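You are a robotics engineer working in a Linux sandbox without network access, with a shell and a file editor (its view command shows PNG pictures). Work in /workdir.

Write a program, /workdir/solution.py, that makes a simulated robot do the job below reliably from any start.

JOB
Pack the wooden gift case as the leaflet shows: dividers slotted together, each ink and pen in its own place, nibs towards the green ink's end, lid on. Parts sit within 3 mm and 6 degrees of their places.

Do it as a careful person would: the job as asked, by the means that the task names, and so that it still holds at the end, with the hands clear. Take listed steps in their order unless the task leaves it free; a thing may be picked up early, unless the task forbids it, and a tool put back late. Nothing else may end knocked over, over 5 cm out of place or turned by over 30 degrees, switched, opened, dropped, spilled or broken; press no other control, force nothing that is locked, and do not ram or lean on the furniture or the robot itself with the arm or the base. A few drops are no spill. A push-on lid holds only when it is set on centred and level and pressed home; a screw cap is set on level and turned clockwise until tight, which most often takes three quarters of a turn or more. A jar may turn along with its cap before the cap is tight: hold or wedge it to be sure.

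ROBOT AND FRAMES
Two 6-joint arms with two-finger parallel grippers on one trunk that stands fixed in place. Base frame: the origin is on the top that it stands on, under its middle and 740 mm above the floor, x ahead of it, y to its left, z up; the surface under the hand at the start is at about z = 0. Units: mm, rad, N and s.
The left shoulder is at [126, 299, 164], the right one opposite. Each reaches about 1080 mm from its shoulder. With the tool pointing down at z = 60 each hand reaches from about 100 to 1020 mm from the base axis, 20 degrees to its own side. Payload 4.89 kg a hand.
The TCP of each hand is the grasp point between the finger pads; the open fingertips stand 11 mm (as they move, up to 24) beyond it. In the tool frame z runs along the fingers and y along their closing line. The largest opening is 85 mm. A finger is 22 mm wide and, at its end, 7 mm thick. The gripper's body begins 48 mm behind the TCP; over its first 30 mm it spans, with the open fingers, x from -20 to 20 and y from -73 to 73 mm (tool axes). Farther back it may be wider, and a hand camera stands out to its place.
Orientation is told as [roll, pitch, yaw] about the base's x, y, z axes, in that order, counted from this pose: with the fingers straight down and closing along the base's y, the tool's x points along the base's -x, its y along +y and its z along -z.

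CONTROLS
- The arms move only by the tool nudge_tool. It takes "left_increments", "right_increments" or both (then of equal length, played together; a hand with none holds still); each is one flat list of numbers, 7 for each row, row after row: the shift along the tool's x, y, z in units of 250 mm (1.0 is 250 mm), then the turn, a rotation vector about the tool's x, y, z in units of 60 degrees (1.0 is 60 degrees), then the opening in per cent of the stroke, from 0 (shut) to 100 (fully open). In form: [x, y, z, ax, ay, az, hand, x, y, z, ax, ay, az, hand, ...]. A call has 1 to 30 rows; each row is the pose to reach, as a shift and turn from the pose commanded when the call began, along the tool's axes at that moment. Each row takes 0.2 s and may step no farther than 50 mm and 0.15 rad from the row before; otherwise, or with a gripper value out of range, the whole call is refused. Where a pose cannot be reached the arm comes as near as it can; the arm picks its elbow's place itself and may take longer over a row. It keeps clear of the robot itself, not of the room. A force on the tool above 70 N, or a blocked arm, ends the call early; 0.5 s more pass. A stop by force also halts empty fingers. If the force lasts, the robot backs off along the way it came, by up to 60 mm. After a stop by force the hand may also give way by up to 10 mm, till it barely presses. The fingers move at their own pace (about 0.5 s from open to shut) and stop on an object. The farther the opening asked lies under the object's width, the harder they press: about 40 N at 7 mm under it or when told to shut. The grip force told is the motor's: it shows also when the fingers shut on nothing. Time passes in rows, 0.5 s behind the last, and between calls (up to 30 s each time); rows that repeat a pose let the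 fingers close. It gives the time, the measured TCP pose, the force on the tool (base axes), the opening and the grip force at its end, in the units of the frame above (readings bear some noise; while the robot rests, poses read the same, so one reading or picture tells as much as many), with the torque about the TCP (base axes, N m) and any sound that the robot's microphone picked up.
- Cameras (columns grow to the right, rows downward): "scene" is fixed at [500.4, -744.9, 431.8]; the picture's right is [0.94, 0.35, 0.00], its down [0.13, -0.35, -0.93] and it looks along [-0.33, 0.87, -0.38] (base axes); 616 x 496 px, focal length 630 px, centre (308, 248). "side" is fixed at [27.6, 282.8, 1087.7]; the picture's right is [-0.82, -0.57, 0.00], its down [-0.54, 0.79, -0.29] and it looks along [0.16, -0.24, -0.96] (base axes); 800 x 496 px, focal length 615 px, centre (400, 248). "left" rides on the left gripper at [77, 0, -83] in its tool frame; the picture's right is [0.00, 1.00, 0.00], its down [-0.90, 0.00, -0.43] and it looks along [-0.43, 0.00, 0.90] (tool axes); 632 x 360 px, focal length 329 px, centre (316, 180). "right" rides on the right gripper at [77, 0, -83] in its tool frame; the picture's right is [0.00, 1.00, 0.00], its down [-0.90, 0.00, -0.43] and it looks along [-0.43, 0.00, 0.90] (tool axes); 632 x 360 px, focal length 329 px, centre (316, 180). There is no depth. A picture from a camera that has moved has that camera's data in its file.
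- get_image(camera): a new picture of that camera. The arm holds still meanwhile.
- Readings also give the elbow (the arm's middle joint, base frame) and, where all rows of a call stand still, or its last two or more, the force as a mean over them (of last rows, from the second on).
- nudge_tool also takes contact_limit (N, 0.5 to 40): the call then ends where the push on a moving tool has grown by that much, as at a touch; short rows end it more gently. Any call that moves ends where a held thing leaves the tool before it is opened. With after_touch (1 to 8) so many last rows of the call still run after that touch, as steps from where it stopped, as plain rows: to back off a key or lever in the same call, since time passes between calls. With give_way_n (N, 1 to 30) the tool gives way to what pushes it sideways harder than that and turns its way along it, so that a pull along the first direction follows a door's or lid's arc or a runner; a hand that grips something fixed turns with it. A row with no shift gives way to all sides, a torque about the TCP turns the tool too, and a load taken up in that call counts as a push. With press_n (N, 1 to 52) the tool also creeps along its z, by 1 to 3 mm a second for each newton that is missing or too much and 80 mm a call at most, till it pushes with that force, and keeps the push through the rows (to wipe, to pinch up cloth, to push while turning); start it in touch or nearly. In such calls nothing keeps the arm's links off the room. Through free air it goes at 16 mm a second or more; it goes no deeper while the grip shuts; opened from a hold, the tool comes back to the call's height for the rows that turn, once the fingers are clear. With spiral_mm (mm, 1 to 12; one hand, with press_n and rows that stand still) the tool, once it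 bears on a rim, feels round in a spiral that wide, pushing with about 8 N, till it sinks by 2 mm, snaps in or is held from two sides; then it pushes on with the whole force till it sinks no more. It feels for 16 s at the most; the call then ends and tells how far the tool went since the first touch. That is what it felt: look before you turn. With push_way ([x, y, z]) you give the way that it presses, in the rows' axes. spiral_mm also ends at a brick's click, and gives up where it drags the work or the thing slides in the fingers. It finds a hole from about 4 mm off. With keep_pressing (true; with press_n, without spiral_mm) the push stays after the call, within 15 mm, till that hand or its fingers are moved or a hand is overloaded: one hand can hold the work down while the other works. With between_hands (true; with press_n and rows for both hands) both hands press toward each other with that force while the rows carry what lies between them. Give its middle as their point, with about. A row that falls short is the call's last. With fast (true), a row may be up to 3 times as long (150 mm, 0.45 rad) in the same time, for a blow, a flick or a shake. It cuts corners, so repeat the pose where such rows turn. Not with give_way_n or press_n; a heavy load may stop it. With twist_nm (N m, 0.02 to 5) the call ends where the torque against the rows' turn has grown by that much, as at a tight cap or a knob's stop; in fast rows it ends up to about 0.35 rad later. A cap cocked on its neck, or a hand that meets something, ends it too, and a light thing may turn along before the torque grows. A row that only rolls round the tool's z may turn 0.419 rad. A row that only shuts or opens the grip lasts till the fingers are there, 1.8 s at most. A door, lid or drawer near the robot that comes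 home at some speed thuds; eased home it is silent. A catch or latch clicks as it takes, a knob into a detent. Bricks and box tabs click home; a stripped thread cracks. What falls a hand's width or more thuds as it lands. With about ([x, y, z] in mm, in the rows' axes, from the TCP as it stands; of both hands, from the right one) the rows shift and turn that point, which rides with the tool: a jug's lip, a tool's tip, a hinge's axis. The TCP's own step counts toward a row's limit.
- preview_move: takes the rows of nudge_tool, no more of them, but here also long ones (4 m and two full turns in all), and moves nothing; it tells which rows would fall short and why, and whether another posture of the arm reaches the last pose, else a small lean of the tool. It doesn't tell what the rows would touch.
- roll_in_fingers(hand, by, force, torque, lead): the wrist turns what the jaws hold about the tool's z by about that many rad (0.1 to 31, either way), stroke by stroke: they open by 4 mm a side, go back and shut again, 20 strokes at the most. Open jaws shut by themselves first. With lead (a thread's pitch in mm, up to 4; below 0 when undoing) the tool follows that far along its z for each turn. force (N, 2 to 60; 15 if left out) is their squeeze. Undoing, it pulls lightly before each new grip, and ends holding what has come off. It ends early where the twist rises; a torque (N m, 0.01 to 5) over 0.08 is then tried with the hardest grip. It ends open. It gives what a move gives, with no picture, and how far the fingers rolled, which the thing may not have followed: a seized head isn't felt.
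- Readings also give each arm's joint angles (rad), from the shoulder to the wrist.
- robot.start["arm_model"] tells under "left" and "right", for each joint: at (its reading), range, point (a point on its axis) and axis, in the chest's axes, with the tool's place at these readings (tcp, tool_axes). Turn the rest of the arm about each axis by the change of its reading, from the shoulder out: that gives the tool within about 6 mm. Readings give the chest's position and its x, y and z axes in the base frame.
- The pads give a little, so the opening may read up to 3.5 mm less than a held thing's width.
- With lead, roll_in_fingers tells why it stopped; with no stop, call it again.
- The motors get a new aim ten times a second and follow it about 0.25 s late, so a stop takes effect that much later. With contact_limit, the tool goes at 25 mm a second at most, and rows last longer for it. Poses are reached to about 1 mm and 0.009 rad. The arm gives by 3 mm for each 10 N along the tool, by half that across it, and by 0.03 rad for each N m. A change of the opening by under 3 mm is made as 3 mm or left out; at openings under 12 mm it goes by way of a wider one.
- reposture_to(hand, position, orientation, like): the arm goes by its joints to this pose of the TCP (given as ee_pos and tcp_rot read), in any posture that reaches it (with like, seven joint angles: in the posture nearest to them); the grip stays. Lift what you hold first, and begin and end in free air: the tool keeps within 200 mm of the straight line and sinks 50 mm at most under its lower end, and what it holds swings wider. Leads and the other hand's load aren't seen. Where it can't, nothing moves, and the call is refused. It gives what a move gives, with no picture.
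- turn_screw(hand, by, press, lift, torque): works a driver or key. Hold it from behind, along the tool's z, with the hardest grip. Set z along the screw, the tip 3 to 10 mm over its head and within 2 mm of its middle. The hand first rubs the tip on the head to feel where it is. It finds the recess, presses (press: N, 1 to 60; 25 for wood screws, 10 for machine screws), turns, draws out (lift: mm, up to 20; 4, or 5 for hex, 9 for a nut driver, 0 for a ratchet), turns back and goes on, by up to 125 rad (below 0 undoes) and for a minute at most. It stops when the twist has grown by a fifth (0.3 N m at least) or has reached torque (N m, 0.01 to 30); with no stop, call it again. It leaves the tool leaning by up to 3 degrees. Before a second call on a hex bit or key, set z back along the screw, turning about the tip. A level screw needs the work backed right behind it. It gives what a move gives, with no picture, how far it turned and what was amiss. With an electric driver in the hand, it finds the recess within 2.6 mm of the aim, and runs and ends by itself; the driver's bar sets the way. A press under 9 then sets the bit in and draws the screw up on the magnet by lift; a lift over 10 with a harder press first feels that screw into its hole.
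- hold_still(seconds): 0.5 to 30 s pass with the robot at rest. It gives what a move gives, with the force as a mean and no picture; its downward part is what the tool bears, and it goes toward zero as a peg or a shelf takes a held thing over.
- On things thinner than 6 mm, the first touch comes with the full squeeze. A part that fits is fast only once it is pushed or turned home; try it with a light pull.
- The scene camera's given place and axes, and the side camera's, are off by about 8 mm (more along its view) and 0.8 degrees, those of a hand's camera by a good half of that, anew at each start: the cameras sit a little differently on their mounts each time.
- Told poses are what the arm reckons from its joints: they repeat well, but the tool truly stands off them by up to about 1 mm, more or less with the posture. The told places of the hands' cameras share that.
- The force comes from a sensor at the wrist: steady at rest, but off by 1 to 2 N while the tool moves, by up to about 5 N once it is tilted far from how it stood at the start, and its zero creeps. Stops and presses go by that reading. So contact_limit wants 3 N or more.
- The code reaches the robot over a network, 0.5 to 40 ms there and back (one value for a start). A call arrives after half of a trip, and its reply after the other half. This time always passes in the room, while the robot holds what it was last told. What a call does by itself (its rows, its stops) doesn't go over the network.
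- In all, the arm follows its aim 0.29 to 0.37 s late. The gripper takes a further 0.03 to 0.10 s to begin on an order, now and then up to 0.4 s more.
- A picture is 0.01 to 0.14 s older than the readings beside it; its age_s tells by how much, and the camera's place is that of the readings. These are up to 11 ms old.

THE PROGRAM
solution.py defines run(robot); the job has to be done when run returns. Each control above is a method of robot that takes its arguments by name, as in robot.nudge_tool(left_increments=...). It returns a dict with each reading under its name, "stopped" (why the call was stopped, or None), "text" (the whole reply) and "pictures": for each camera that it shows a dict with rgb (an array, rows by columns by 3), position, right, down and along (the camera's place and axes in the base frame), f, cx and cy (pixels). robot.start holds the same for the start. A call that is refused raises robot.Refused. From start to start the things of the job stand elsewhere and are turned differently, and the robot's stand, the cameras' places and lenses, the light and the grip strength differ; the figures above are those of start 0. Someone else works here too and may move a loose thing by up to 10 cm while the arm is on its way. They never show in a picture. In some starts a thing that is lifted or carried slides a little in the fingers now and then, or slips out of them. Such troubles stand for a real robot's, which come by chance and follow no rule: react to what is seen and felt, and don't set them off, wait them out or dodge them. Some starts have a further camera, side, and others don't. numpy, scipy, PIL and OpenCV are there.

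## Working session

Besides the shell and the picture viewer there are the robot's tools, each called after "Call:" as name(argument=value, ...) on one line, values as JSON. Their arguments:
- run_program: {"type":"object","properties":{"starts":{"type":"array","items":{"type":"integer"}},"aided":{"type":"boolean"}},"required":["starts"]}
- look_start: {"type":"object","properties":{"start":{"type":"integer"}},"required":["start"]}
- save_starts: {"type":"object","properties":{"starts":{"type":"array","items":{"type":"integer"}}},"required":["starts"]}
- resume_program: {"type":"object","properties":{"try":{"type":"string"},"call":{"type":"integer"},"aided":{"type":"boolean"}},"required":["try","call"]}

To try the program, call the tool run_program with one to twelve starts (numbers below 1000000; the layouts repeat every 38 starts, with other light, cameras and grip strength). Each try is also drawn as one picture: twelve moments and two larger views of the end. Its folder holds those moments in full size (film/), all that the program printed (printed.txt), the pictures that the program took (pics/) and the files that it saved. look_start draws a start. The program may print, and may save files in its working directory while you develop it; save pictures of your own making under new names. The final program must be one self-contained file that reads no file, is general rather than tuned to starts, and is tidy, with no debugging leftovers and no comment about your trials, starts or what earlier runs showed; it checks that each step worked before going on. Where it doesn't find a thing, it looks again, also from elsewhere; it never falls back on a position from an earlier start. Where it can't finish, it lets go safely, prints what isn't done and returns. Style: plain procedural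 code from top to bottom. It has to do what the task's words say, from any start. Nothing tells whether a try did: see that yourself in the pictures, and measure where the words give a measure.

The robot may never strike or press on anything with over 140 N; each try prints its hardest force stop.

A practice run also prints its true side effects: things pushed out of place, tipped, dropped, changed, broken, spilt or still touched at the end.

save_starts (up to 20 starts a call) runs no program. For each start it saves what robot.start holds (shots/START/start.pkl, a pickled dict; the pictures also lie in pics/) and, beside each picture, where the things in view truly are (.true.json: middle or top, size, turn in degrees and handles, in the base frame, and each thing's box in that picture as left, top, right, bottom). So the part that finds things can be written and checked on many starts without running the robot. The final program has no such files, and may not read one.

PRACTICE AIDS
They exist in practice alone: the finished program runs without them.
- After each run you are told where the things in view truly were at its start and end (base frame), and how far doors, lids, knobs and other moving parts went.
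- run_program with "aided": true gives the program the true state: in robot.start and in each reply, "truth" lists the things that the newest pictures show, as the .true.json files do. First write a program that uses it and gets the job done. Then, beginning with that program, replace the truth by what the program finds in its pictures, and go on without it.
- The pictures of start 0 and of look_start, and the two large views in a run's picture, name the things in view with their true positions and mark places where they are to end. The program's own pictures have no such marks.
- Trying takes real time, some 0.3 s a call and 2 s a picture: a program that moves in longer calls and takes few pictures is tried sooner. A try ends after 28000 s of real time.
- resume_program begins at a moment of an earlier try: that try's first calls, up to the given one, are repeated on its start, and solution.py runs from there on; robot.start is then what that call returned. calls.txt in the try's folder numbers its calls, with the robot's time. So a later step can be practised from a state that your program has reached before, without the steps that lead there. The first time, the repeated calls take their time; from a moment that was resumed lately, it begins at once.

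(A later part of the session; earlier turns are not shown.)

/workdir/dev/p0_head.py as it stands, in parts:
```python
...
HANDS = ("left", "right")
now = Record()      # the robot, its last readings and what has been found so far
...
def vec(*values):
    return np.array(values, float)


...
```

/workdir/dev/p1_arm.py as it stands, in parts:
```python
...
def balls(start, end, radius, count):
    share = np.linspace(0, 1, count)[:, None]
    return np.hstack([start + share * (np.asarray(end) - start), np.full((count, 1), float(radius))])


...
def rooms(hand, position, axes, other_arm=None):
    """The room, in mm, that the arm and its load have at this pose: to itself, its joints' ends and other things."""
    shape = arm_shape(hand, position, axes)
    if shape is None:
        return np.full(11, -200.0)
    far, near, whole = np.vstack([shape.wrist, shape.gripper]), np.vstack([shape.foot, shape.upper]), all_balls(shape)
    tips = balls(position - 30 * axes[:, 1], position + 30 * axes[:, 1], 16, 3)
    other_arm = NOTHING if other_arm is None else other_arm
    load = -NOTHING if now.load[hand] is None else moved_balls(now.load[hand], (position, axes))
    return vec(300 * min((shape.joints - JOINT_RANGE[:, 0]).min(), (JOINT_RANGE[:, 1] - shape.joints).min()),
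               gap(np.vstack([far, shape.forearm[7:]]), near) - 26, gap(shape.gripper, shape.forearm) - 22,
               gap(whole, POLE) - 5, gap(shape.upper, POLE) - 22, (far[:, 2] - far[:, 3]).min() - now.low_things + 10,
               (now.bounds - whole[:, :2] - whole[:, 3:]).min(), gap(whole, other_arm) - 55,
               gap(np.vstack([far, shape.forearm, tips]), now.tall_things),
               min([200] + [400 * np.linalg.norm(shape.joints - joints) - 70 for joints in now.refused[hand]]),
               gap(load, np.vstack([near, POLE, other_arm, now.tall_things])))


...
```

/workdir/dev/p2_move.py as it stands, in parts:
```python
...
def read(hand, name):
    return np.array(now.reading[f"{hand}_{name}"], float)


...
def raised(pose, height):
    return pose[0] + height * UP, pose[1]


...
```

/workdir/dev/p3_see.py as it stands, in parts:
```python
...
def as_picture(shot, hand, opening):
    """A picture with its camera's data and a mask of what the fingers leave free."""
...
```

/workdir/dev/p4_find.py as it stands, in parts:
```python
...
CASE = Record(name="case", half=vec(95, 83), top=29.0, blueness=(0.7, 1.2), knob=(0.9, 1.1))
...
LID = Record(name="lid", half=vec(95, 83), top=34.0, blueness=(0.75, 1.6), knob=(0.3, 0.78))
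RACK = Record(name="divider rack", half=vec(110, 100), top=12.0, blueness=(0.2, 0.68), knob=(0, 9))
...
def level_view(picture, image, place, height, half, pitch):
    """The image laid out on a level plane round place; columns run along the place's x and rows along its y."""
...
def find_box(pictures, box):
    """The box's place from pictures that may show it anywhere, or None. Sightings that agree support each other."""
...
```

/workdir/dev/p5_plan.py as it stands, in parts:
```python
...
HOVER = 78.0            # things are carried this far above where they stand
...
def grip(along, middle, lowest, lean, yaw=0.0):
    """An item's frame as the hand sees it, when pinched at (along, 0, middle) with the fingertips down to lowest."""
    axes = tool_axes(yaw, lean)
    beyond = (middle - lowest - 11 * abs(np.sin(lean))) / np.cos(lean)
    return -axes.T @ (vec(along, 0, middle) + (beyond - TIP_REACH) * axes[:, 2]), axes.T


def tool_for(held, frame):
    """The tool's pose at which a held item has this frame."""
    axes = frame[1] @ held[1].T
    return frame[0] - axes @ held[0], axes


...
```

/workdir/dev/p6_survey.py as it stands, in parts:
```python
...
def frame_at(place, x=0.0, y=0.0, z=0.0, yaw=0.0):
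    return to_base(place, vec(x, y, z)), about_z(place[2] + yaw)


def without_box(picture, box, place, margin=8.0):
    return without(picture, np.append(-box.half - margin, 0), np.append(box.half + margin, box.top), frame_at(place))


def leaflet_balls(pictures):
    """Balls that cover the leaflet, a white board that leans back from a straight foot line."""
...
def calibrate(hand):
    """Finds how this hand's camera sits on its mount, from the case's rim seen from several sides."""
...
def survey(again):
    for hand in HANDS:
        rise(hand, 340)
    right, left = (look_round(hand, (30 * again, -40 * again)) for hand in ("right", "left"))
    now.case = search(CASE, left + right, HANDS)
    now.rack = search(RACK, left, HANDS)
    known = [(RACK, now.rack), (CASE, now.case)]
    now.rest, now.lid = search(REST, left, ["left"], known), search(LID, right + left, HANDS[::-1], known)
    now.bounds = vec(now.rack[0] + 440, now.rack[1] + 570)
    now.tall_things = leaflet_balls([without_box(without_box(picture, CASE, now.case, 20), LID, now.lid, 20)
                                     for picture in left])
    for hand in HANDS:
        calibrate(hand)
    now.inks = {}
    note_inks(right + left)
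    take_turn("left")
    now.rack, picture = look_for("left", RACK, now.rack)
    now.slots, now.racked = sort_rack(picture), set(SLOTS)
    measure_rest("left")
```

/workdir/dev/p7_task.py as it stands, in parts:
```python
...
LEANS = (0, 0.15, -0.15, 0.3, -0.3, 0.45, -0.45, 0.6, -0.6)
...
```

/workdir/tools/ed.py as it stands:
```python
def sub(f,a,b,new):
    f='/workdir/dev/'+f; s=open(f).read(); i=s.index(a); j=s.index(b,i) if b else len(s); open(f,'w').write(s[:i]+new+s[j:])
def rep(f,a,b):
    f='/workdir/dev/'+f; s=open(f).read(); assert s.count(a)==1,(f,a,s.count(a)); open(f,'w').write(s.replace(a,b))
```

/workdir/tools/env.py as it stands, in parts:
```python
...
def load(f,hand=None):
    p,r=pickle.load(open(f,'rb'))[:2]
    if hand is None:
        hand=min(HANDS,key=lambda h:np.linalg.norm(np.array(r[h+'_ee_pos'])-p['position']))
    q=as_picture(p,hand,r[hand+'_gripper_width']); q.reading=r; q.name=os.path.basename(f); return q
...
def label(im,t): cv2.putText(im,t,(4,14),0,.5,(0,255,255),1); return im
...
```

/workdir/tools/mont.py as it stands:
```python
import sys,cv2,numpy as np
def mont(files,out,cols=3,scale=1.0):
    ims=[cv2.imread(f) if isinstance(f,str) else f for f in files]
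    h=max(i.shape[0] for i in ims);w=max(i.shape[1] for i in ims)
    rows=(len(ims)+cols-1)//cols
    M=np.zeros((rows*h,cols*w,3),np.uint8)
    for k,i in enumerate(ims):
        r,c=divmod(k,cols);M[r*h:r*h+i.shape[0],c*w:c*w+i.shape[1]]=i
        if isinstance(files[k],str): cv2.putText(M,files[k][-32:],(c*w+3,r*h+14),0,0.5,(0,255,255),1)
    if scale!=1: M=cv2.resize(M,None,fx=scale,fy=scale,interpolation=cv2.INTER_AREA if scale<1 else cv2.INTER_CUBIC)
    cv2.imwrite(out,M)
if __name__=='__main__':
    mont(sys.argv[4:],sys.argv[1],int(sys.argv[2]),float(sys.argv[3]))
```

View /workdir/view/a.png

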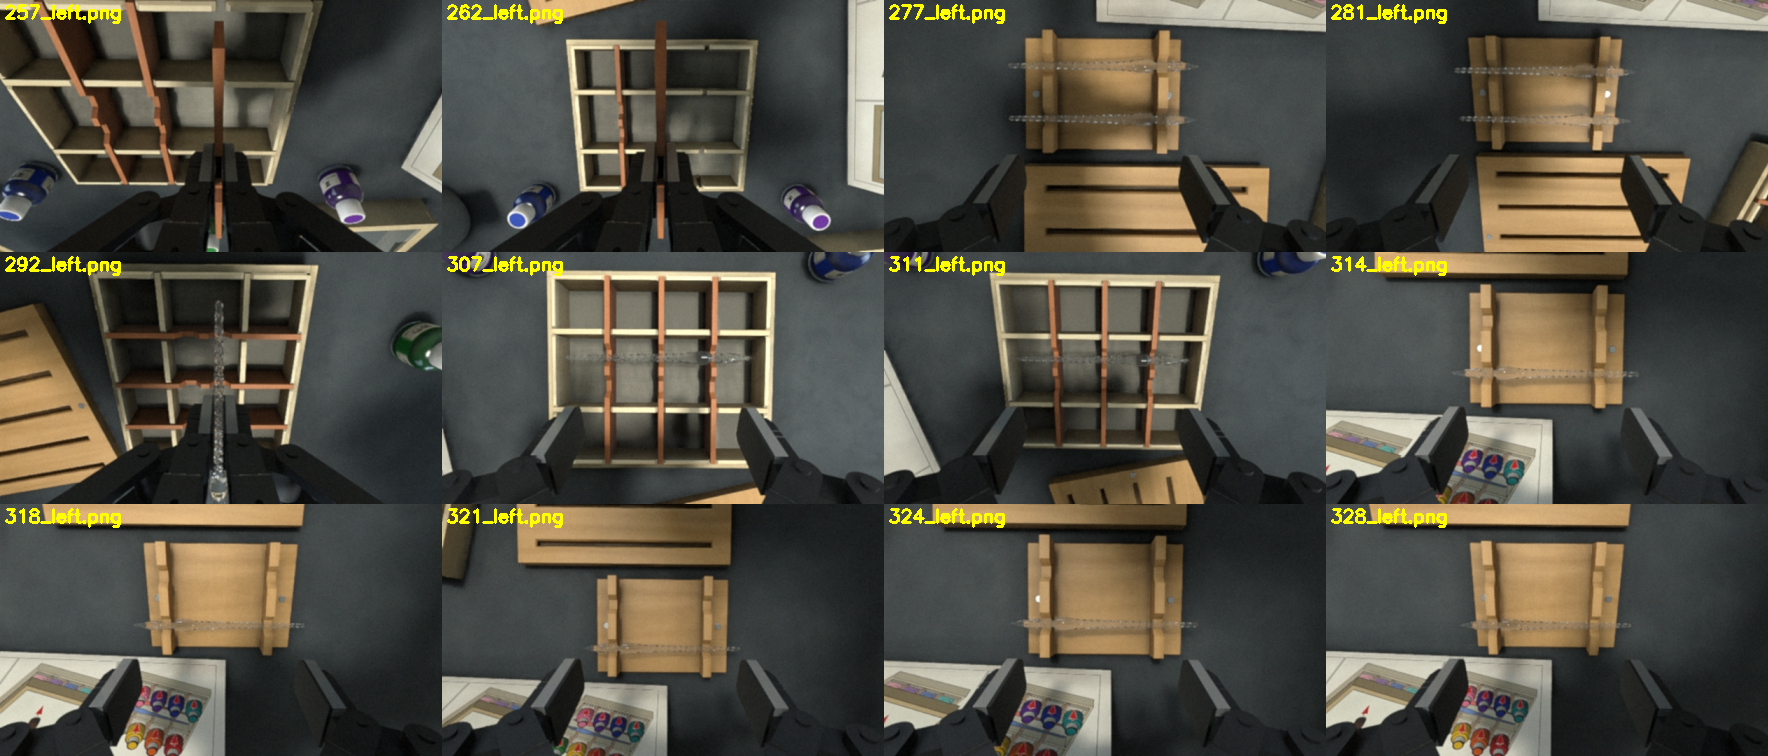

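```bash
cd /workdir && cat > /tmp/lf.py <<'E'
import sys; sys.path.insert(0,'/workdir/tools')
exec(open('/workdir/tools/env.py').read())
def pic(f):
    s=json.load(open(f[:-3]+'json')); s['rgb']=cv2.imread(f)[:,:,::-1]
    return as_picture(s,'left' if 'left' in f else 'right',85.0)
num=lambda f:int(os.path.basename(f).split('_')[0])
def survey_of(d):
    now.mount_fault={}
    F=sorted((f for f in glob.glob(d+'/pics/*.png') if 0<num(f)<60),key=num)
    P=[pic(f) for f in F if json.load(open(f[:-3]+'json'))['position'][2]>420]
    left=[p for p in P if p.hand=='left']; right=[p for p in P if p.hand=='right']
    now.case=find_box(left+right,CASE); now.rack=find_box(left,RACK)
    now.lid=find_box([without_box(without_box(p,RACK,now.rack),CASE,now.case) for p in right+left],LID)
    now.bounds=vec(now.rack[0]+440,now.rack[1]+570)
    now.tall_things=leaflet_balls([without_box(without_box(p,CASE,now.case,20),LID,now.lid,20) for p in left])
    return left
if __name__=='__main__':
  for d in ['/workdir/runs/059_start156']+glob.glob('/workdir/runs/0[34]*_start118')+glob.glob('/workdir/runs/0[34]*_start80'):
    left=survey_of(d); T=now.tall_things
    print(d,'foot',T[:,0].min()-16,'span',T[:,1].min()-10,T[:,1].max()+10)
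    now.rest=vec(490,340,np.pi/2); now.busy='left'; now.parked={'left':None,'right':1.2}
    source=frame_at(vec(512,340,-np.pi/2),z=23)
    for along in (-17,15.5):
        for lean in LEANS[:3]:
            for yaw in (0,np.pi):
                held=grip(along,0,-13,lean,yaw)
                r=np.minimum(*(rooms('left',*raised(tool_for(held,source),h)) for h in (0,HOVER)))
                print('  ',along,lean,round(yaw),r.round().astype(int).tolist())
E
python3 /tmp/lf.py
```

```text
/workdir/runs/059_start156 foot 548.0 span -104.0 360.0
   -17 0 0 [184, 93, 60, 173, 156, 24, 175, 4914, -1, 200, 4081]
   -17 0 3 [184, 93, 60, 173, 156, 24, 175, 4914, -1, 200, 4081]
   -17 0.15 0 [189, 94, 59, 170, 153, 25, 175, 4914, -1, 200, 4081]
   -17 0.15 3 [181, 92, 59, 177, 160, 25, 175, 4914, 0, 200, 4081]
   -17 -0.15 0 [181, 92, 59, 177, 160, 25, 175, 4914, 0, 200, 4081]
   -17 -0.15 3 [189, 94, 59, 170, 153, 25, 175, 4914, -1, 200, 4081]
   15.5 0 0 [188, 94, 60, 170, 153, 24, 175, 4914, -1, 200, 4081]
   15.5 0 3 [188, 94, 60, 170, 153, 24, 175, 4914, -1, 200, 4081]
   15.5 0.15 0 [196, 97, 59, 169, 152, 25, 175, 4914, -1, 200, 4081]
   15.5 0.15 3 [183, 92, 59, 174, 157, 25, 175, 4914, -1, 200, 4081]
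   15.5 -0.15 0 [183, 92, 59, 174, 157, 25, 175, 4914, -1, 200, 4081]
   15.5 -0.15 3 [196, 97, 59, 169, 152, 25, 175, 4914, -1, 200, 4081]
/workdir/runs/032_start80 foot 556.0 span -108.0 116.0
   -17 0 0 [184, 93, 60, 173, 156, 24, 182, 4914, 210, 200, 4081]
   -17 0 3 [184, 93, 60, 173, 156, 24, 182, 4914, 164, 200, 4081]
   -17 0.15 0 [189, 94, 59, 170, 153, 25, 182, 4914, 199, 200, 4081]
   -17 0.15 3 [181, 92, 59, 177, 160, 25, 182, 4914, 181, 200, 4081]
   -17 -0.15 0 [181, 92, 59, 177, 160, 25, 182, 4914, 216, 200, 4081]
   -17 -0.15 3 [189, 94, 59, 170, 153, 25, 182, 4914, 147, 200, 4081]
   15.5 0 0 [188, 94, 60, 170, 153, 24, 182, 4914, 178, 200, 4081]
   15.5 0 3 [188, 94, 60, 170, 153, 24, 182, 4914, 138, 200, 4081]
   15.5 0.15 0 [196, 97, 59, 169, 152, 25, 182, 4914, 168, 200, 4081]
   15.5 0.15 3 [183, 92, 59, 174, 157, 25, 182, 4914, 155, 200, 4081]
   15.5 -0.15 0 [183, 92, 59, 174, 157, 25, 182, 4914, 184, 200, 4081]
   15.5 -0.15 3 [196, 97, 59, 169, 152, 25, 182, 4914, 122, 200, 4081]
```

```bash
cd /workdir && cat > /tmp/lf2.py <<'E'
import sys; sys.path.insert(0,'/tmp')
from lf import *
from multiprocessing import Pool
def job(d):
    try:
        left=survey_of(d); T=now.tall_things; s=int(d.split('start')[1])
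        return s%38,s,d,now.case.copy(),now.lid.copy(),now.rack.copy(),T[:,0].min()-16,T[:,1].min()-10,T[:,1].max()+10
    except Exception as e: return None
D=[d for r in ('032','033','040','058','059') for d in glob.glob(f'/workdir/runs/{r}_start*')]
with Pool(2) as P: R=sorted((r for r in P.map(job,D) if r),key=lambda r:r[:2])
pickle.dump(R,open('/tmp/leaf.pk','wb'))
for l,s,d,case,lid,rack,foot,a,b in R: print(l,s,'foot',foot,'span',a,b,'w',b-a,'| pen',round(rack[0]+187),round(rack[1]+40))
E
OMP_NUM_THREADS=1 timeout 570 python3 /tmp/lf2.py
```

```text
0 114 foot 528.0 span -124.0 340.0 w 464.0 | pen 464 389
0 152 foot 516.0 span -116.0 340.0 w 456.0 | pen 455 390
1 77 foot 580.0 span -388.0 68.0 w 456.0 | pen 512 133
1 153 foot 576.0 span -396.0 60.0 w 456.0 | pen 514 143
2 116 foot 516.0 span -192.0 244.0 w 436.0 | pen 461 389
2 154 foot 532.0 span -196.0 256.0 w 452.0 | pen 466 399
3 79 foot 576.0 span -68.0 356.0 w 424.0 | pen 518 384
3 155 foot 568.0 span -84.0 336.0 w 420.0 | pen 511 387
4 80 foot 556.0 span -108.0 116.0 w 224.0 | pen 513 341
4 156 foot 548.0 span -104.0 360.0 w 464.0 | pen 506 338
5 81 foot 572.0 span -108.0 348.0 w 456.0 | pen 510 392
5 157 foot 572.0 span -112.0 328.0 w 440.0 | pen 508 393
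6 82 foot 520.0 span -104.0 348.0 w 452.0 | pen 513 444
6 158 foot 532.0 span -112.0 336.0 w 448.0 | pen 514 443
7 121 foot 556.0 span -88.0 380.0 w 468.0 | pen 511 436
7 159 foot 564.0 span -88.0 396.0 w 484.0 | pen 515 441
8 122 foot 580.0 span -180.0 256.0 w 436.0 | pen 515 331
8 160 foot 576.0 span -172.0 280.0 w 452.0 | pen 512 335
9 85 foot 588.0 span -176.0 260.0 w 436.0 | pen 519 335
9 161 foot 576.0 span -172.0 276.0 w 448.0 | pen 513 336
10 86 foot 564.0 span -300.0 120.0 w 420.0 | pen 513 239
10 162 foot 568.0 span -304.0 116.0 w 420.0 | pen 514 238
11 87 foot 556.0 span -280.0 148.0 w 428.0 | pen 517 244
11 163 foot 548.0 span -288.0 160.0 w 448.0 | pen 508 241
12 126 foot 568.0 span -20.0 424.0 w 444.0 | pen 509 437
12 164 foot 568.0 span -20.0 420.0 w 440.0 | pen 515 436
13 89 foot 564.0 span -156.0 304.0 w 460.0 | pen 513 339
14 128 foot 556.0 span -100.0 328.0 w 428.0 | pen 510 440
15 91 foot 580.0 span -108.0 324.0 w 432.0 | pen 516 342
16 92 foot 576.0 span -128.0 328.0 w 456.0 | pen 512 339
17 93 foot 588.0 span -88.0 356.0 w 444.0 | pen 515 340
18 94 foot 564.0 span -108.0 344.0 w 452.0 | pen 508 391
19 95 foot 564.0 span -108.0 340.0 w 448.0 | pen 519 387
20 96 foot 576.0 span -108.0 376.0 w 484.0 | pen 514 439
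21 135 foot 580.0 span -124.0 308.0 w 432.0 | pen 512 437
22 98 foot 572.0 span -128.0 312.0 w 440.0 | pen 513 336
23 99 foot 576.0 span -268.0 132.0 w 400.0 | pen 514 243
24 138 foot 572.0 span -176.0 276.0 w 452.0 | pen 509 340
25 139 foot 576.0 span -52.0 400.0 w 452.0 | pen 508 448
26 102 foot 560.0 span -104.0 352.0 w 456.0 | pen 510 392
26 140 foot 556.0 span -104.0 368.0 w 472.0 | pen 506 388
27 103 foot 572.0 span -288.0 120.0 w 408.0 | pen 513 242
27 141 foot 568.0 span -288.0 112.0 w 400.0 | pen 511 238
28 142 foot 504.0 span -216.0 244.0 w 460.0 | pen 466 289
29 105 foot 552.0 span -124.0 328.0 w 452.0 | pen 514 341
29 143 foot 548.0 span -120.0 332.0 w 452.0 | pen 511 341
30 144 foot 556.0 span -100.0 348.0 w 448.0 | pen 510 443
31 107 foot 564.0 span -208.0 228.0 w 436.0 | pen 505 287
31 145 foot 576.0 span -216.0 116.0 w 332.0 | pen 512 290
32 108 foot 564.0 span -112.0 348.0 w 460.0 | pen 515 345
32 146 foot 564.0 span -120.0 316.0 w 436.0 | pen 511 336
33 147 foot 508.0 span -88.0 372.0 w 460.0 | pen 461 393
34 110 foot 568.0 span -220.0 112.0 w 332.0 | pen 508 338
34 148 foot 580.0 span -216.0 116.0 w 332.0 | pen 512 341
35 111 foot 576.0 span -176.0 276.0 w 452.0 | pen 511 343
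35 149 foot 584.0 span -172.0 280.0 w 452.0 | pen 508 341
36 112 foot 560.0 span -288.0 152.0 w 440.0 | pen 508 235
36 150 foot 564.0 span -296.0 144.0 w 440.0 | pen 513 235
37 113 foot 592.0 span -108.0 328.0 w 436.0 | pen 517 346
37 151 foot 580.0 span -120.0 328.0 w 448.0 | pen 508 340
```

```bash
cd /workdir && cat > /tmp/lf3.py <<'E'
import sys; sys.path.insert(0,'/tmp')
from lf import *
R=pickle.load(open('/tmp/leaf.pk','rb'))
def lefts(r):
    d=r[2]; F=sorted((f for f in glob.glob(d+'/pics/*_left.png') if 0<num(f)<60),key=num)
    return [without_box(without_box(pic(f),CASE,r[3],20),LID,r[4],20) for f in F if json.load(open(f[:-3]+'json'))['position'][2]>420]
if __name__=='__main__':
  rows=[]
  for r in R:
    if r[1] in (80,145,148,141):
        P=lefts(r); row=[]
        for p in P[:2]+P[3:4]:
            pale=p.rgb.min(axis=2)>0.8*p.rgb.max(axis=2); bright=p.grey>2.2*np.percentile(p.grey,25)
            im=u8(p).copy(); im[(pale&bright&(p.free>0)),2]=255; im[p.free==0]//=2
            row.append(label(im,str(r[1])))
        while len(row)<3: row.append(row[0]*0)
        rows.append(np.hstack(row))
  cv2.imwrite('/workdir/view/a.png',np.vstack(rows))
E
python3 /tmp/lf3.py
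```

```text
(no output)
```

View /workdir/view/a.png

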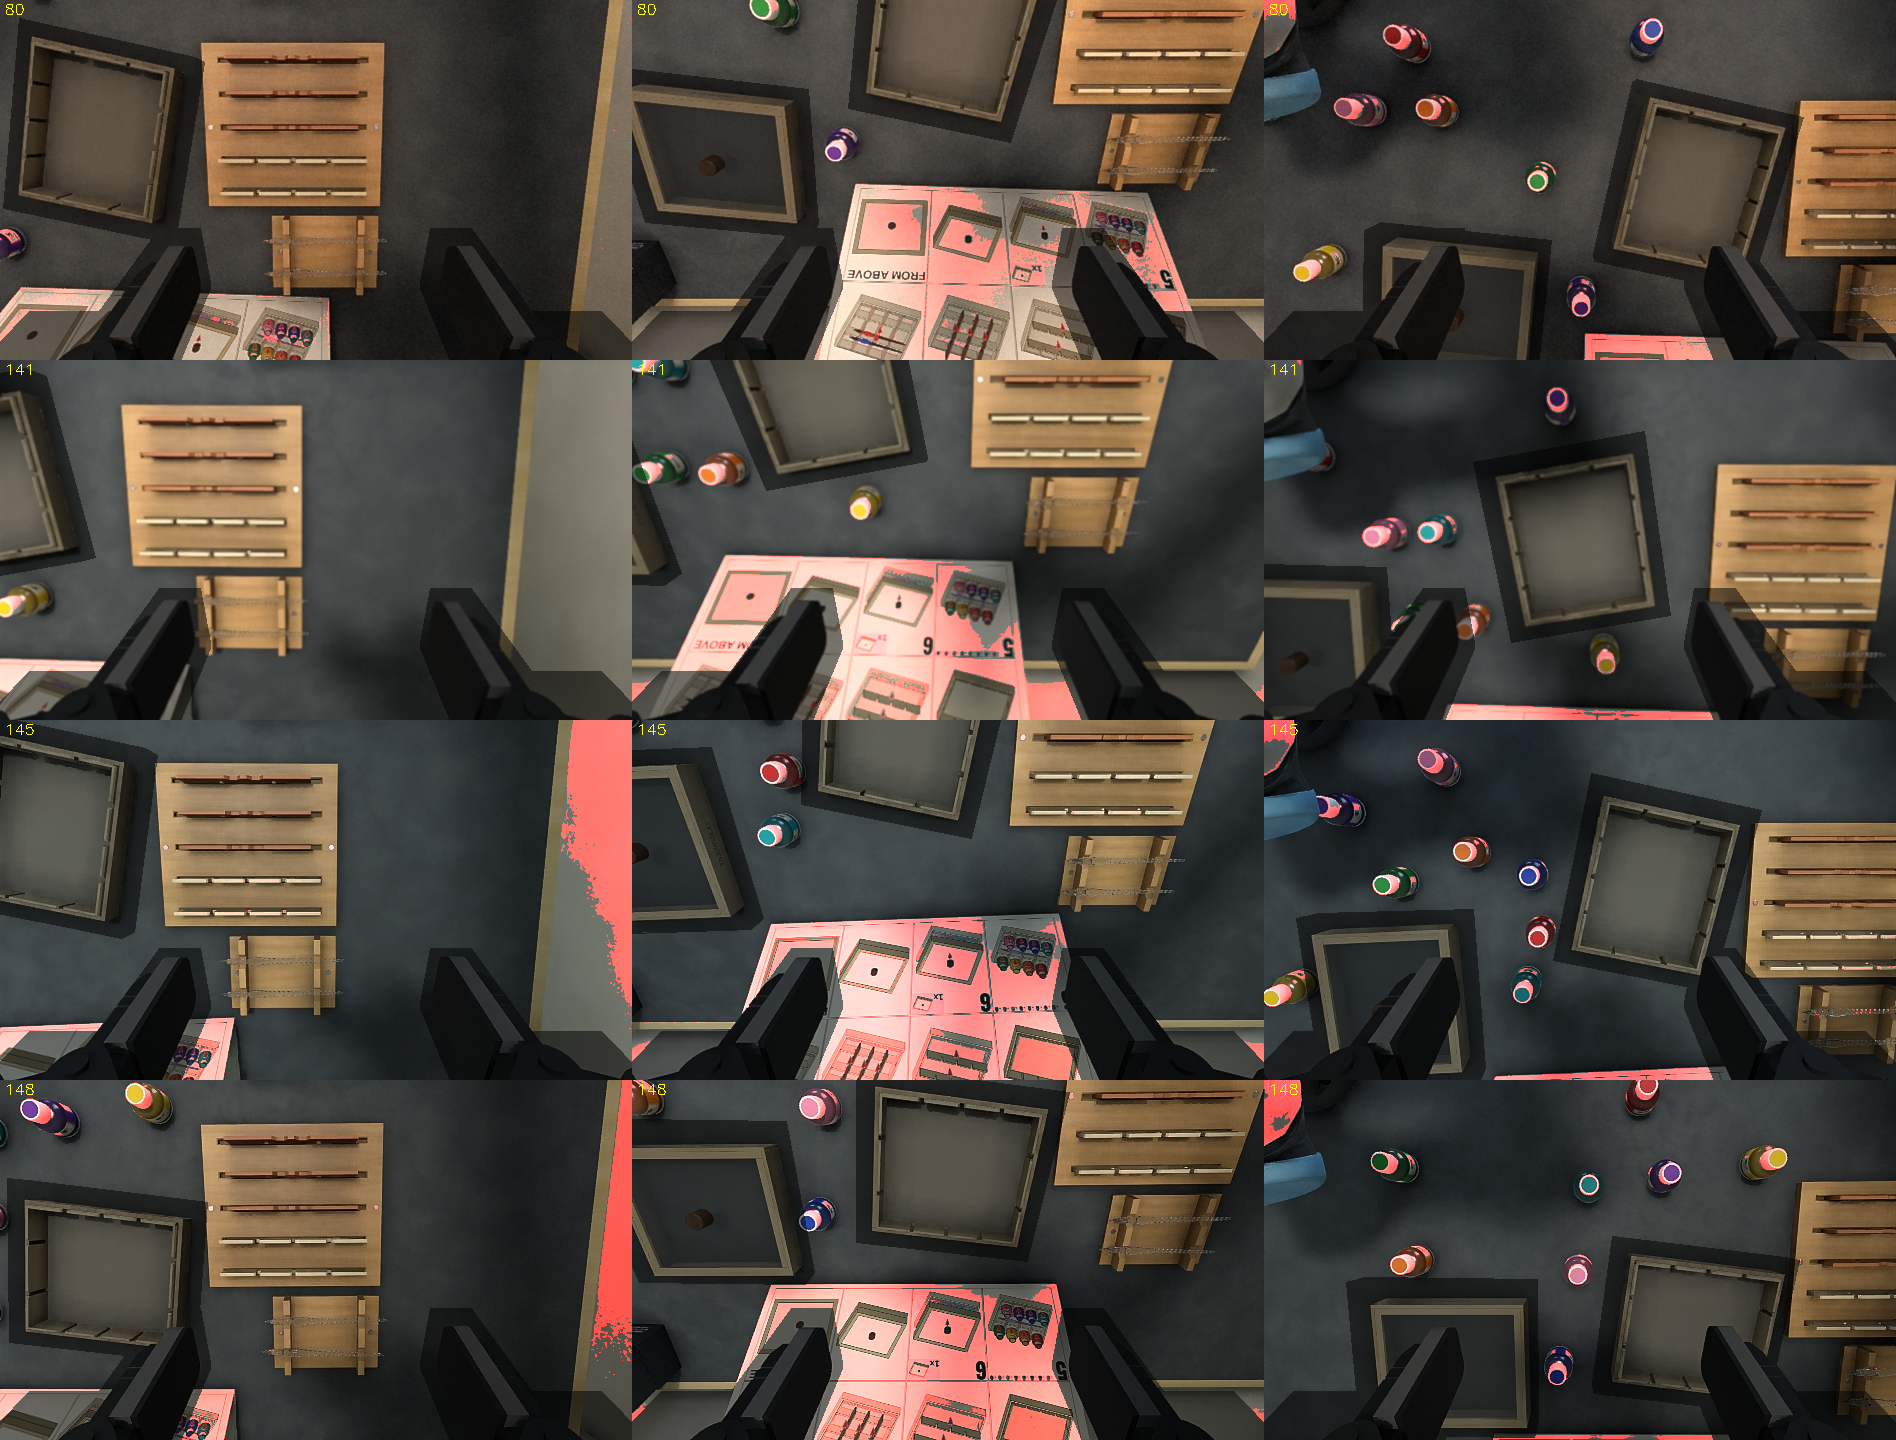

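```bash
cd /workdir && cat > /tmp/lf4.py <<'E'
import sys; sys.path.insert(0,'/tmp')
from lf3 import *
def est(pictures,pl,br,norm):
    middle, half, pitch = vec(620, 0, 0), vec(200, 480), 4.0
    white = 0
    for picture in pictures:
        rgb = cv2.GaussianBlur(picture.rgb,(0,0),1.0)
        if norm: rgb = rgb / np.percentile(picture.rgb, 25, axis=(0, 1))
        pale = rgb.min(axis=2) > pl * rgb.max(axis=2)
        bright = picture.grey > br * np.percentile(picture.grey, 25)
        white = np.maximum(white, level_view(picture, (pale & bright) * picture.free, middle, 0, half, pitch))
    white = cv2.morphologyEx(white, cv2.MORPH_CLOSE, np.ones((4, 4)))
    white = cv2.morphologyEx(white, cv2.MORPH_OPEN, np.ones((20, 3)))
    wide = np.flatnonzero(white.sum(axis=0) * pitch > 180)
    if len(wide) == 0: return 0,0,0
    foot = wide[0] * pitch + middle[0] - half[0]
    span = np.flatnonzero(white[:, wide[0]:wide[0] + 10].any(axis=1)) * pitch + middle[1] - half[1]
    return foot,span[0],span[-1]
V=[(0.8,2.2,0),(0.7,2.2,0),(0.7,1.9,0),(0.7,1.7,0),(0.65,1.9,0),(0.7,1.9,1),(0.62,1.9,1)]
out={v:[] for v in V}
for r in R:
    P=lefts(r)
    for v in V: out[v].append(est(P,*v))
base=np.array([r[6:9] for r in R])
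for v in V:
    a=np.array(out[v]); w=a[:,2]-a[:,1]; df=a[:,0]-base[:,0]
    print(v,'width',np.sort(w)[[0,1,2,3,4,30,-3,-2,-1]],'foot diff',np.sort(df)[[0,1,2,30,-2,-1]])
E
OMP_NUM_THREADS=1 timeout 570 python3 /tmp/lf4.py
```

```text
(0.8, 2.2, 0) width [220. 332. 332. 332. 400. 448. 472. 484. 484.] foot diff [0. 0. 0. 0. 0. 0.]
(0.7, 2.2, 0) width [180. 332. 332. 332. 400. 448. 476. 484. 484.] foot diff [-144.    0.    0.    0.    0.    0.]
(0.7, 1.9, 0) width [200. 332. 372. 416. 428. 456. 484. 488. 488.] foot diff [-144.  -12.   -8.    0.    0.    0.]
(0.7, 1.7, 0) width [188. 200. 212. 216. 332. 456. 484. 484. 492.] foot diff [-156. -144.  -96.   -4.    0.    0.]
(0.65, 1.9, 0) width [180. 184. 192. 192. 204. 456. 484. 488. 488.] foot diff [-168. -160. -160.    0.    0.    0.]
(0.7, 1.9, 1) width [192. 192. 212. 332. 372. 456. 484. 488. 488.] foot diff [-168. -160. -144.    0.    0.    0.]
(0.62, 1.9, 1) width [180. 192. 196. 200. 204. 456. 484. 488. 488.] foot diff [-168. -160. -160.    0.    0.    0.]
```

```bash
cd /workdir && cat > /tmp/lf4.py <<'E'
import sys; sys.path.insert(0,'/tmp')
from lf3 import *
def est(pictures,br,band,k):
    middle, half, pitch = vec(620, 0, 0), vec(200, 480), 4.0
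    def mask(paleness, brightness, length):
        views = [level_view(picture, (picture.rgb.min(axis=2) > paleness * picture.rgb.max(axis=2)) * picture.free
                            * (picture.grey > brightness * np.percentile(picture.grey, 25)), middle, 0, half, pitch)
                 for picture in pictures]
        white = cv2.morphologyEx(np.max(views, axis=0), cv2.MORPH_CLOSE, np.ones((4, 4)))
        return cv2.morphologyEx(white, cv2.MORPH_OPEN, np.ones((length, 3)))
    wide = np.flatnonzero(mask(0.8, 2.2, 20).sum(axis=0) * pitch > 180)
    foot = wide[0] * pitch + middle[0] - half[0]
    span = np.flatnonzero(mask(0.6, br, k)[:, wide[0]:wide[0] + band].any(axis=1)) * pitch + middle[1] - half[1]
    return foot,span[0],span[-1]
V=[(1.9,10,20),(1.7,10,20),(1.5,10,20),(1.7,10,10),(1.5,7,20)]
out={v:[] for v in V}
for r in R:
    P=lefts(r)
    for v in V: out[v].append(est(P,*v))
base=np.array([r[6:9] for r in R])
for v in V:
    a=np.array(out[v]); w=a[:,2]-a[:,1]; df=a[:,0]-base[:,0]
    print(v,'width',np.sort(w)[[0,1,2,3,4,30,-3,-2,-1]],'foot diff',np.sort(df)[[0,-1]],'low end diff',np.sort(a[:,1]-base[:,1])[[0,1,30,-1]])
E
OMP_NUM_THREADS=1 timeout 570 python3 /tmp/lf4.py
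```

```text
(1.9, 10, 20) width [332. 376. 420. 428. 436. 456. 484. 488. 488.] foot diff [0. 0.] low end diff [-8. -4.  0.  0.]
(1.7, 10, 20) width [332. 436. 440. 440. 444. 460. 488. 492. 492.] foot diff [0. 0.] low end diff [-16. -12.   0.   0.]
(1.5, 10, 20) width [436. 444. 448. 448. 452. 460. 528. 556. 864.] foot diff [0. 0.] low end diff [-392.  -28.    0.    0.]
(1.7, 10, 10) width [436. 440. 444. 448. 448. 460. 492. 492. 544.] foot diff [0. 0.] low end diff [-16. -12.   0.   0.]
(1.5, 7, 20) width [428. 436. 440. 440. 440. 452. 504. 548. 856.] foot diff [0. 0.] low end diff [-392.  -24.    4.   16.]
```

```bash
cd /workdir && python3 - <<'E'
import sys; sys.path.insert(0,'tools')
from ed import rep
rep('p6_survey.py','''    white = 0
    for picture in pictures:
        pale = picture.rgb.min(axis=2) > 0.8 * picture.rgb.max(axis=2)
        bright = picture.grey > 2.2 * np.percentile(picture.grey, 25)
        white = np.maximum(white, level_view(picture, (pale & bright) * picture.free, middle, 0, half, pitch))
    white = cv2.morphologyEx(white, cv2.MORPH_CLOSE, np.ones((4, 4)))
    white = cv2.morphologyEx(white, cv2.MORPH_OPEN, np.ones((20, 3)))
    wide = np.flatnonzero(white.sum(axis=0) * pitch > 180)
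''','''    pictures = [without_box(without_box(picture, CASE, now.case, 20), LID, now.lid, 20) for picture in pictures]

    def strips(paleness, brightness, length):
        white = 0
        for picture in pictures:
            pale = picture.rgb.min(axis=2) > paleness * picture.rgb.max(axis=2)
            bright = picture.grey > brightness * np.percentile(picture.grey, 25)
            white = np.maximum(white, level_view(picture, (pale & bright) * picture.free, middle, 0, half, pitch))
        white = cv2.morphologyEx(white, cv2.MORPH_CLOSE, np.ones((4, 4)))
        return cv2.morphologyEx(white, cv2.MORPH_OPEN, np.ones((length, 3)))

    wide = np.flatnonzero(strips(0.8, 2.2, 20).sum(axis=0) * pitch > 180)
''')
rep('p6_survey.py','''    span = np.flatnonzero(white[:, wide[0]:wide[0] + 10].any(axis=1)) * pitch + middle[1] - half[1]
''','''    along_foot = strips(0.6, 1.7, 10)[:, wide[0]:wide[0] + 10]      # here its shaded parts count too
    span = np.flatnonzero(along_foot.any(axis=1)) * pitch + middle[1] - half[1]
''')
rep('p6_survey.py','''    now.tall_things = leaflet_balls([without_box(without_box(picture, CASE, now.case, 20), LID, now.lid, 20)
                                     for picture in left])
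    for hand in HANDS:
        calibrate(hand)
    now.inks = {}
''','''    now.tall_things = leaflet_balls(left)
    for hand in HANDS:
        calibrate(hand)
    now.tall_things, now.inks = leaflet_balls(left), {}     # the same pictures now tell places more exactly
''')
rep('p1_arm.py','''    tips = balls(position - 30 * axes[:, 1], position + 30 * axes[:, 1], 16, 3)
''','''    spread = (30 if position[2] > 90 else 18) * axes[:, 1]      # near the table the jaws are never wide open
    tips = balls(position - spread, position + spread, 16, 3)
''')
E
sed -i 's/leaflet_balls(\[without_box.*/leaflet_balls(left)/' /tmp/lf.py && python3 /tmp/lf.py | head -8
python3 - <<'E'
import cv2,numpy as np,glob,os
F=sorted(glob.glob('/workdir/runs/059_start164/pics/*.png'),key=lambda f:int(os.path.basename(f).split('_')[0]))
print([os.path.basename(f) for f in F[-40:]])
E
grep -n "hold_still" /workdir/runs/059_start164/calls.txt
```

```text
/workdir/runs/059_start156 foot 548.0 span -104.0 360.0
   -17 0 0 [184, 93, 60, 173, 156, 24, 175, 4914, 8, 200, 4081]
   -17 0 3 [184, 93, 60, 173, 156, 24, 175, 4914, 8, 200, 4081]
   -17 0.15 0 [189, 94, 59, 170, 153, 25, 175, 4914, 8, 200, 4081]
   -17 0.15 3 [181, 92, 59, 177, 160, 25, 175, 4914, 9, 200, 4081]
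   -17 -0.15 0 [181, 92, 59, 177, 160, 25, 175, 4914, 9, 200, 4081]
   -17 -0.15 3 [189, 94, 59, 170, 153, 25, 175, 4914, 8, 200, 4081]
   15.5 0 0 [188, 94, 60, 170, 153, 24, 175, 4914, 7, 200, 4081]
['404_left.png', '406_left.png', '413_left.png', '419_left.png', '426_left.png', '428_left.png', '435_left.png', '441_left.png', '445_left.png', '448_left.png', '456_left.png', '459_left.png', '463_left.png', '465_left.png', '472_left.png', '475_left.png', '484_left.png', '488_left.png', '490_left.png', '500_left.png', '503_left.png', '507_left.png', '510_left.png', '513_left.png', '516_left.png', '519_left.png', '522_left.png', '525_left.png', '528_left.png', '531_left.png', '534_left.png', '537_left.png', '540_left.png', '543_left.png', '546_left.png', '549_left.png', '552_left.png', '556_left.png', '559_left.png', '562_left.png']
407:407 593.4 s hold_still
450:450 642.4 s hold_still
```

View /workdir/runs/059_start164/film.png

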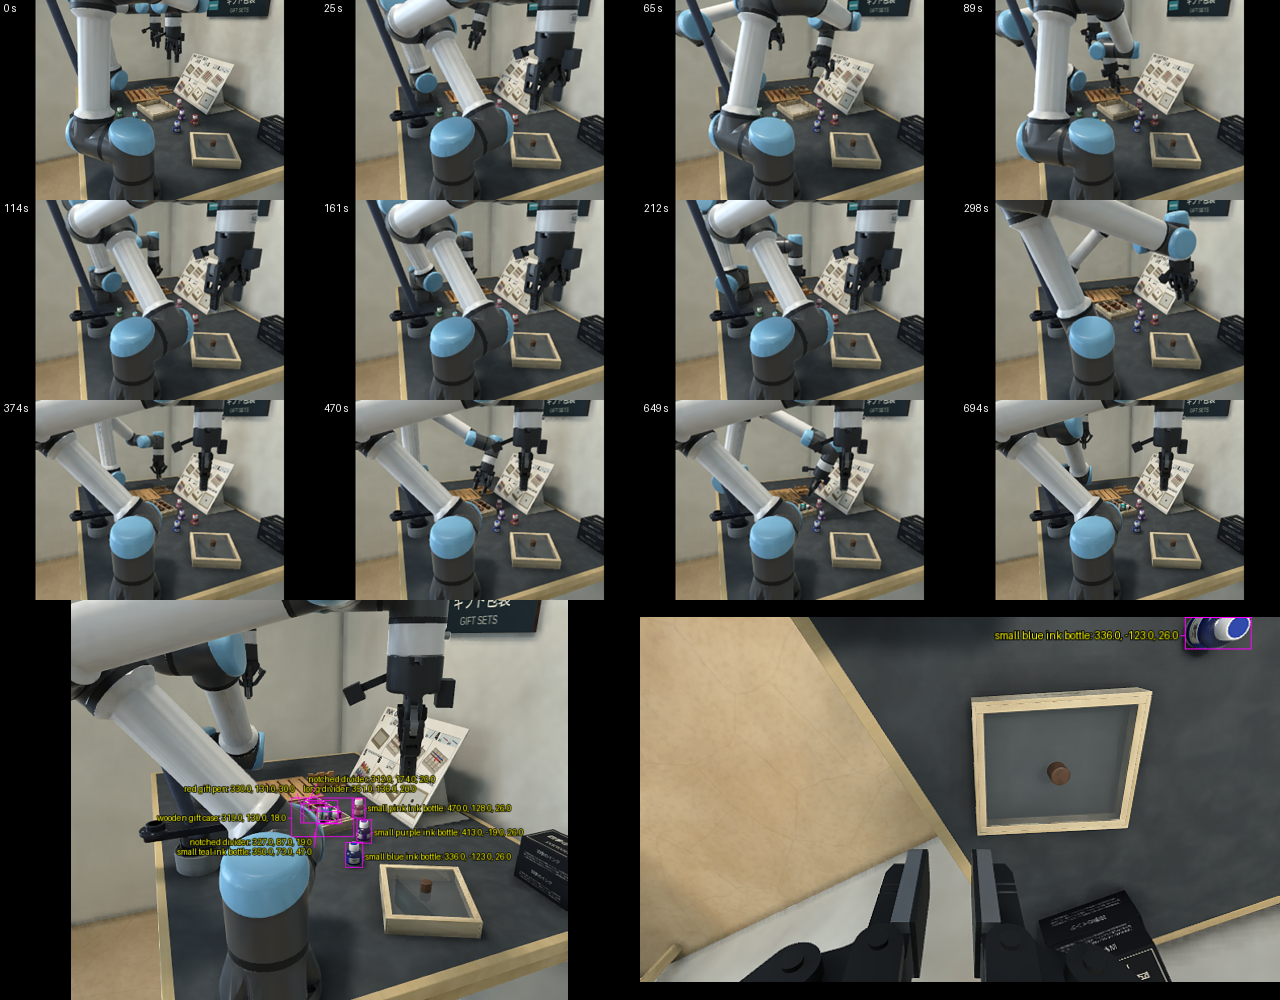

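```bash
cd /workdir && ls dev && wc -l dev/p*.py && cat tools/final.py && cat build.sh
```

```text
base0.py
p0_head.py
p1_arm.py
p2_move.py
p3_see.py
p4_find.py
p4z_fallen.py
p5_plan.py
p6_survey.py
p7_task.py
p8_fallen.py
p9_run.py
solution_v1.py
x_bias.py
x_d.py
x_dbg.py
x_f.py
x_g.py
x_h.py
x_r.py
x_t1.py
x_t2.py
x_t3.py
   49 dev/p0_head.py
   99 dev/p1_arm.py
  183 dev/p2_move.py
  115 dev/p3_see.py
  307 dev/p4_find.py
  178 dev/p4z_fallen.py
  136 dev/p5_plan.py
  172 dev/p6_survey.py
  408 dev/p7_task.py
  263 dev/p8_fallen.py
   67 dev/p9_run.py
 1977 total
import glob,ast,re,collections
src=''.join(open(f).read() for f in sorted(glob.glob('/workdir/dev/p[0-9]*.py')))
lines=[l for l in src.split('\n') if not re.match(r'\s*(say\(|now\.robot\.tag)',l)]
src=re.sub(r'\n{4,}','\n\n\n','\n'.join(lines)).rstrip('\n')+'\n'
src=re.sub(r'\n+(# -{20,})',r'\n\n\n\1',src)
open('/workdir/solution.py','w').write(src)
tree=ast.parse(src)
uses=collections.Counter(n.id for n in ast.walk(tree) if isinstance(n,ast.Name) and isinstance(n.ctx,ast.Load))
tops=[n.name for n in tree.body if isinstance(n,(ast.FunctionDef,ast.ClassDef))]+[m.id for n in tree.body if isinstance(n,ast.Assign) for t in n.targets for m in ast.walk(t) if isinstance(m,ast.Name)]
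print('unused',[t for t in tops if not uses[t]],'dups',[t for t,c in collections.Counter(tops).items() if c>1])
for f in ast.walk(tree):
    if isinstance(f,ast.FunctionDef):
        st={n.id for n in ast.walk(f) if isinstance(n,ast.Name) and isinstance(n.ctx,ast.Store)}|{a.arg for a in f.args.args}
        ld={n.id for n in ast.walk(f) if isinstance(n,ast.Name) and isinstance(n.ctx,ast.Load)}
        if st-ld-{'_'}: print('  unused in',f.name,st-ld-{'_'})
attrs=collections.Counter((n.attr,type(n.ctx).__name__) for n in ast.walk(tree) if isinstance(n,ast.Attribute))
kw={k.arg for n in ast.walk(tree) if isinstance(n,ast.Call) and getattr(n.func,'id','')=='Record' for k in n.keywords}
print('attrs never read',[a for a in kw|{a for a,c in attrs if c=='Store'} if a and not attrs[a,'Load']])
L=src.split('\n'); print(len(L),'lines;',sum(len(l)>120 for l in L),'over 120; say' ,src.count('say('))
#!/bin/sh
cat dev/p[0-9]*.py dev/x_dbg.py dev/${1:-x_t3}.py > solution.py && python3 -m py_compile solution.py
```

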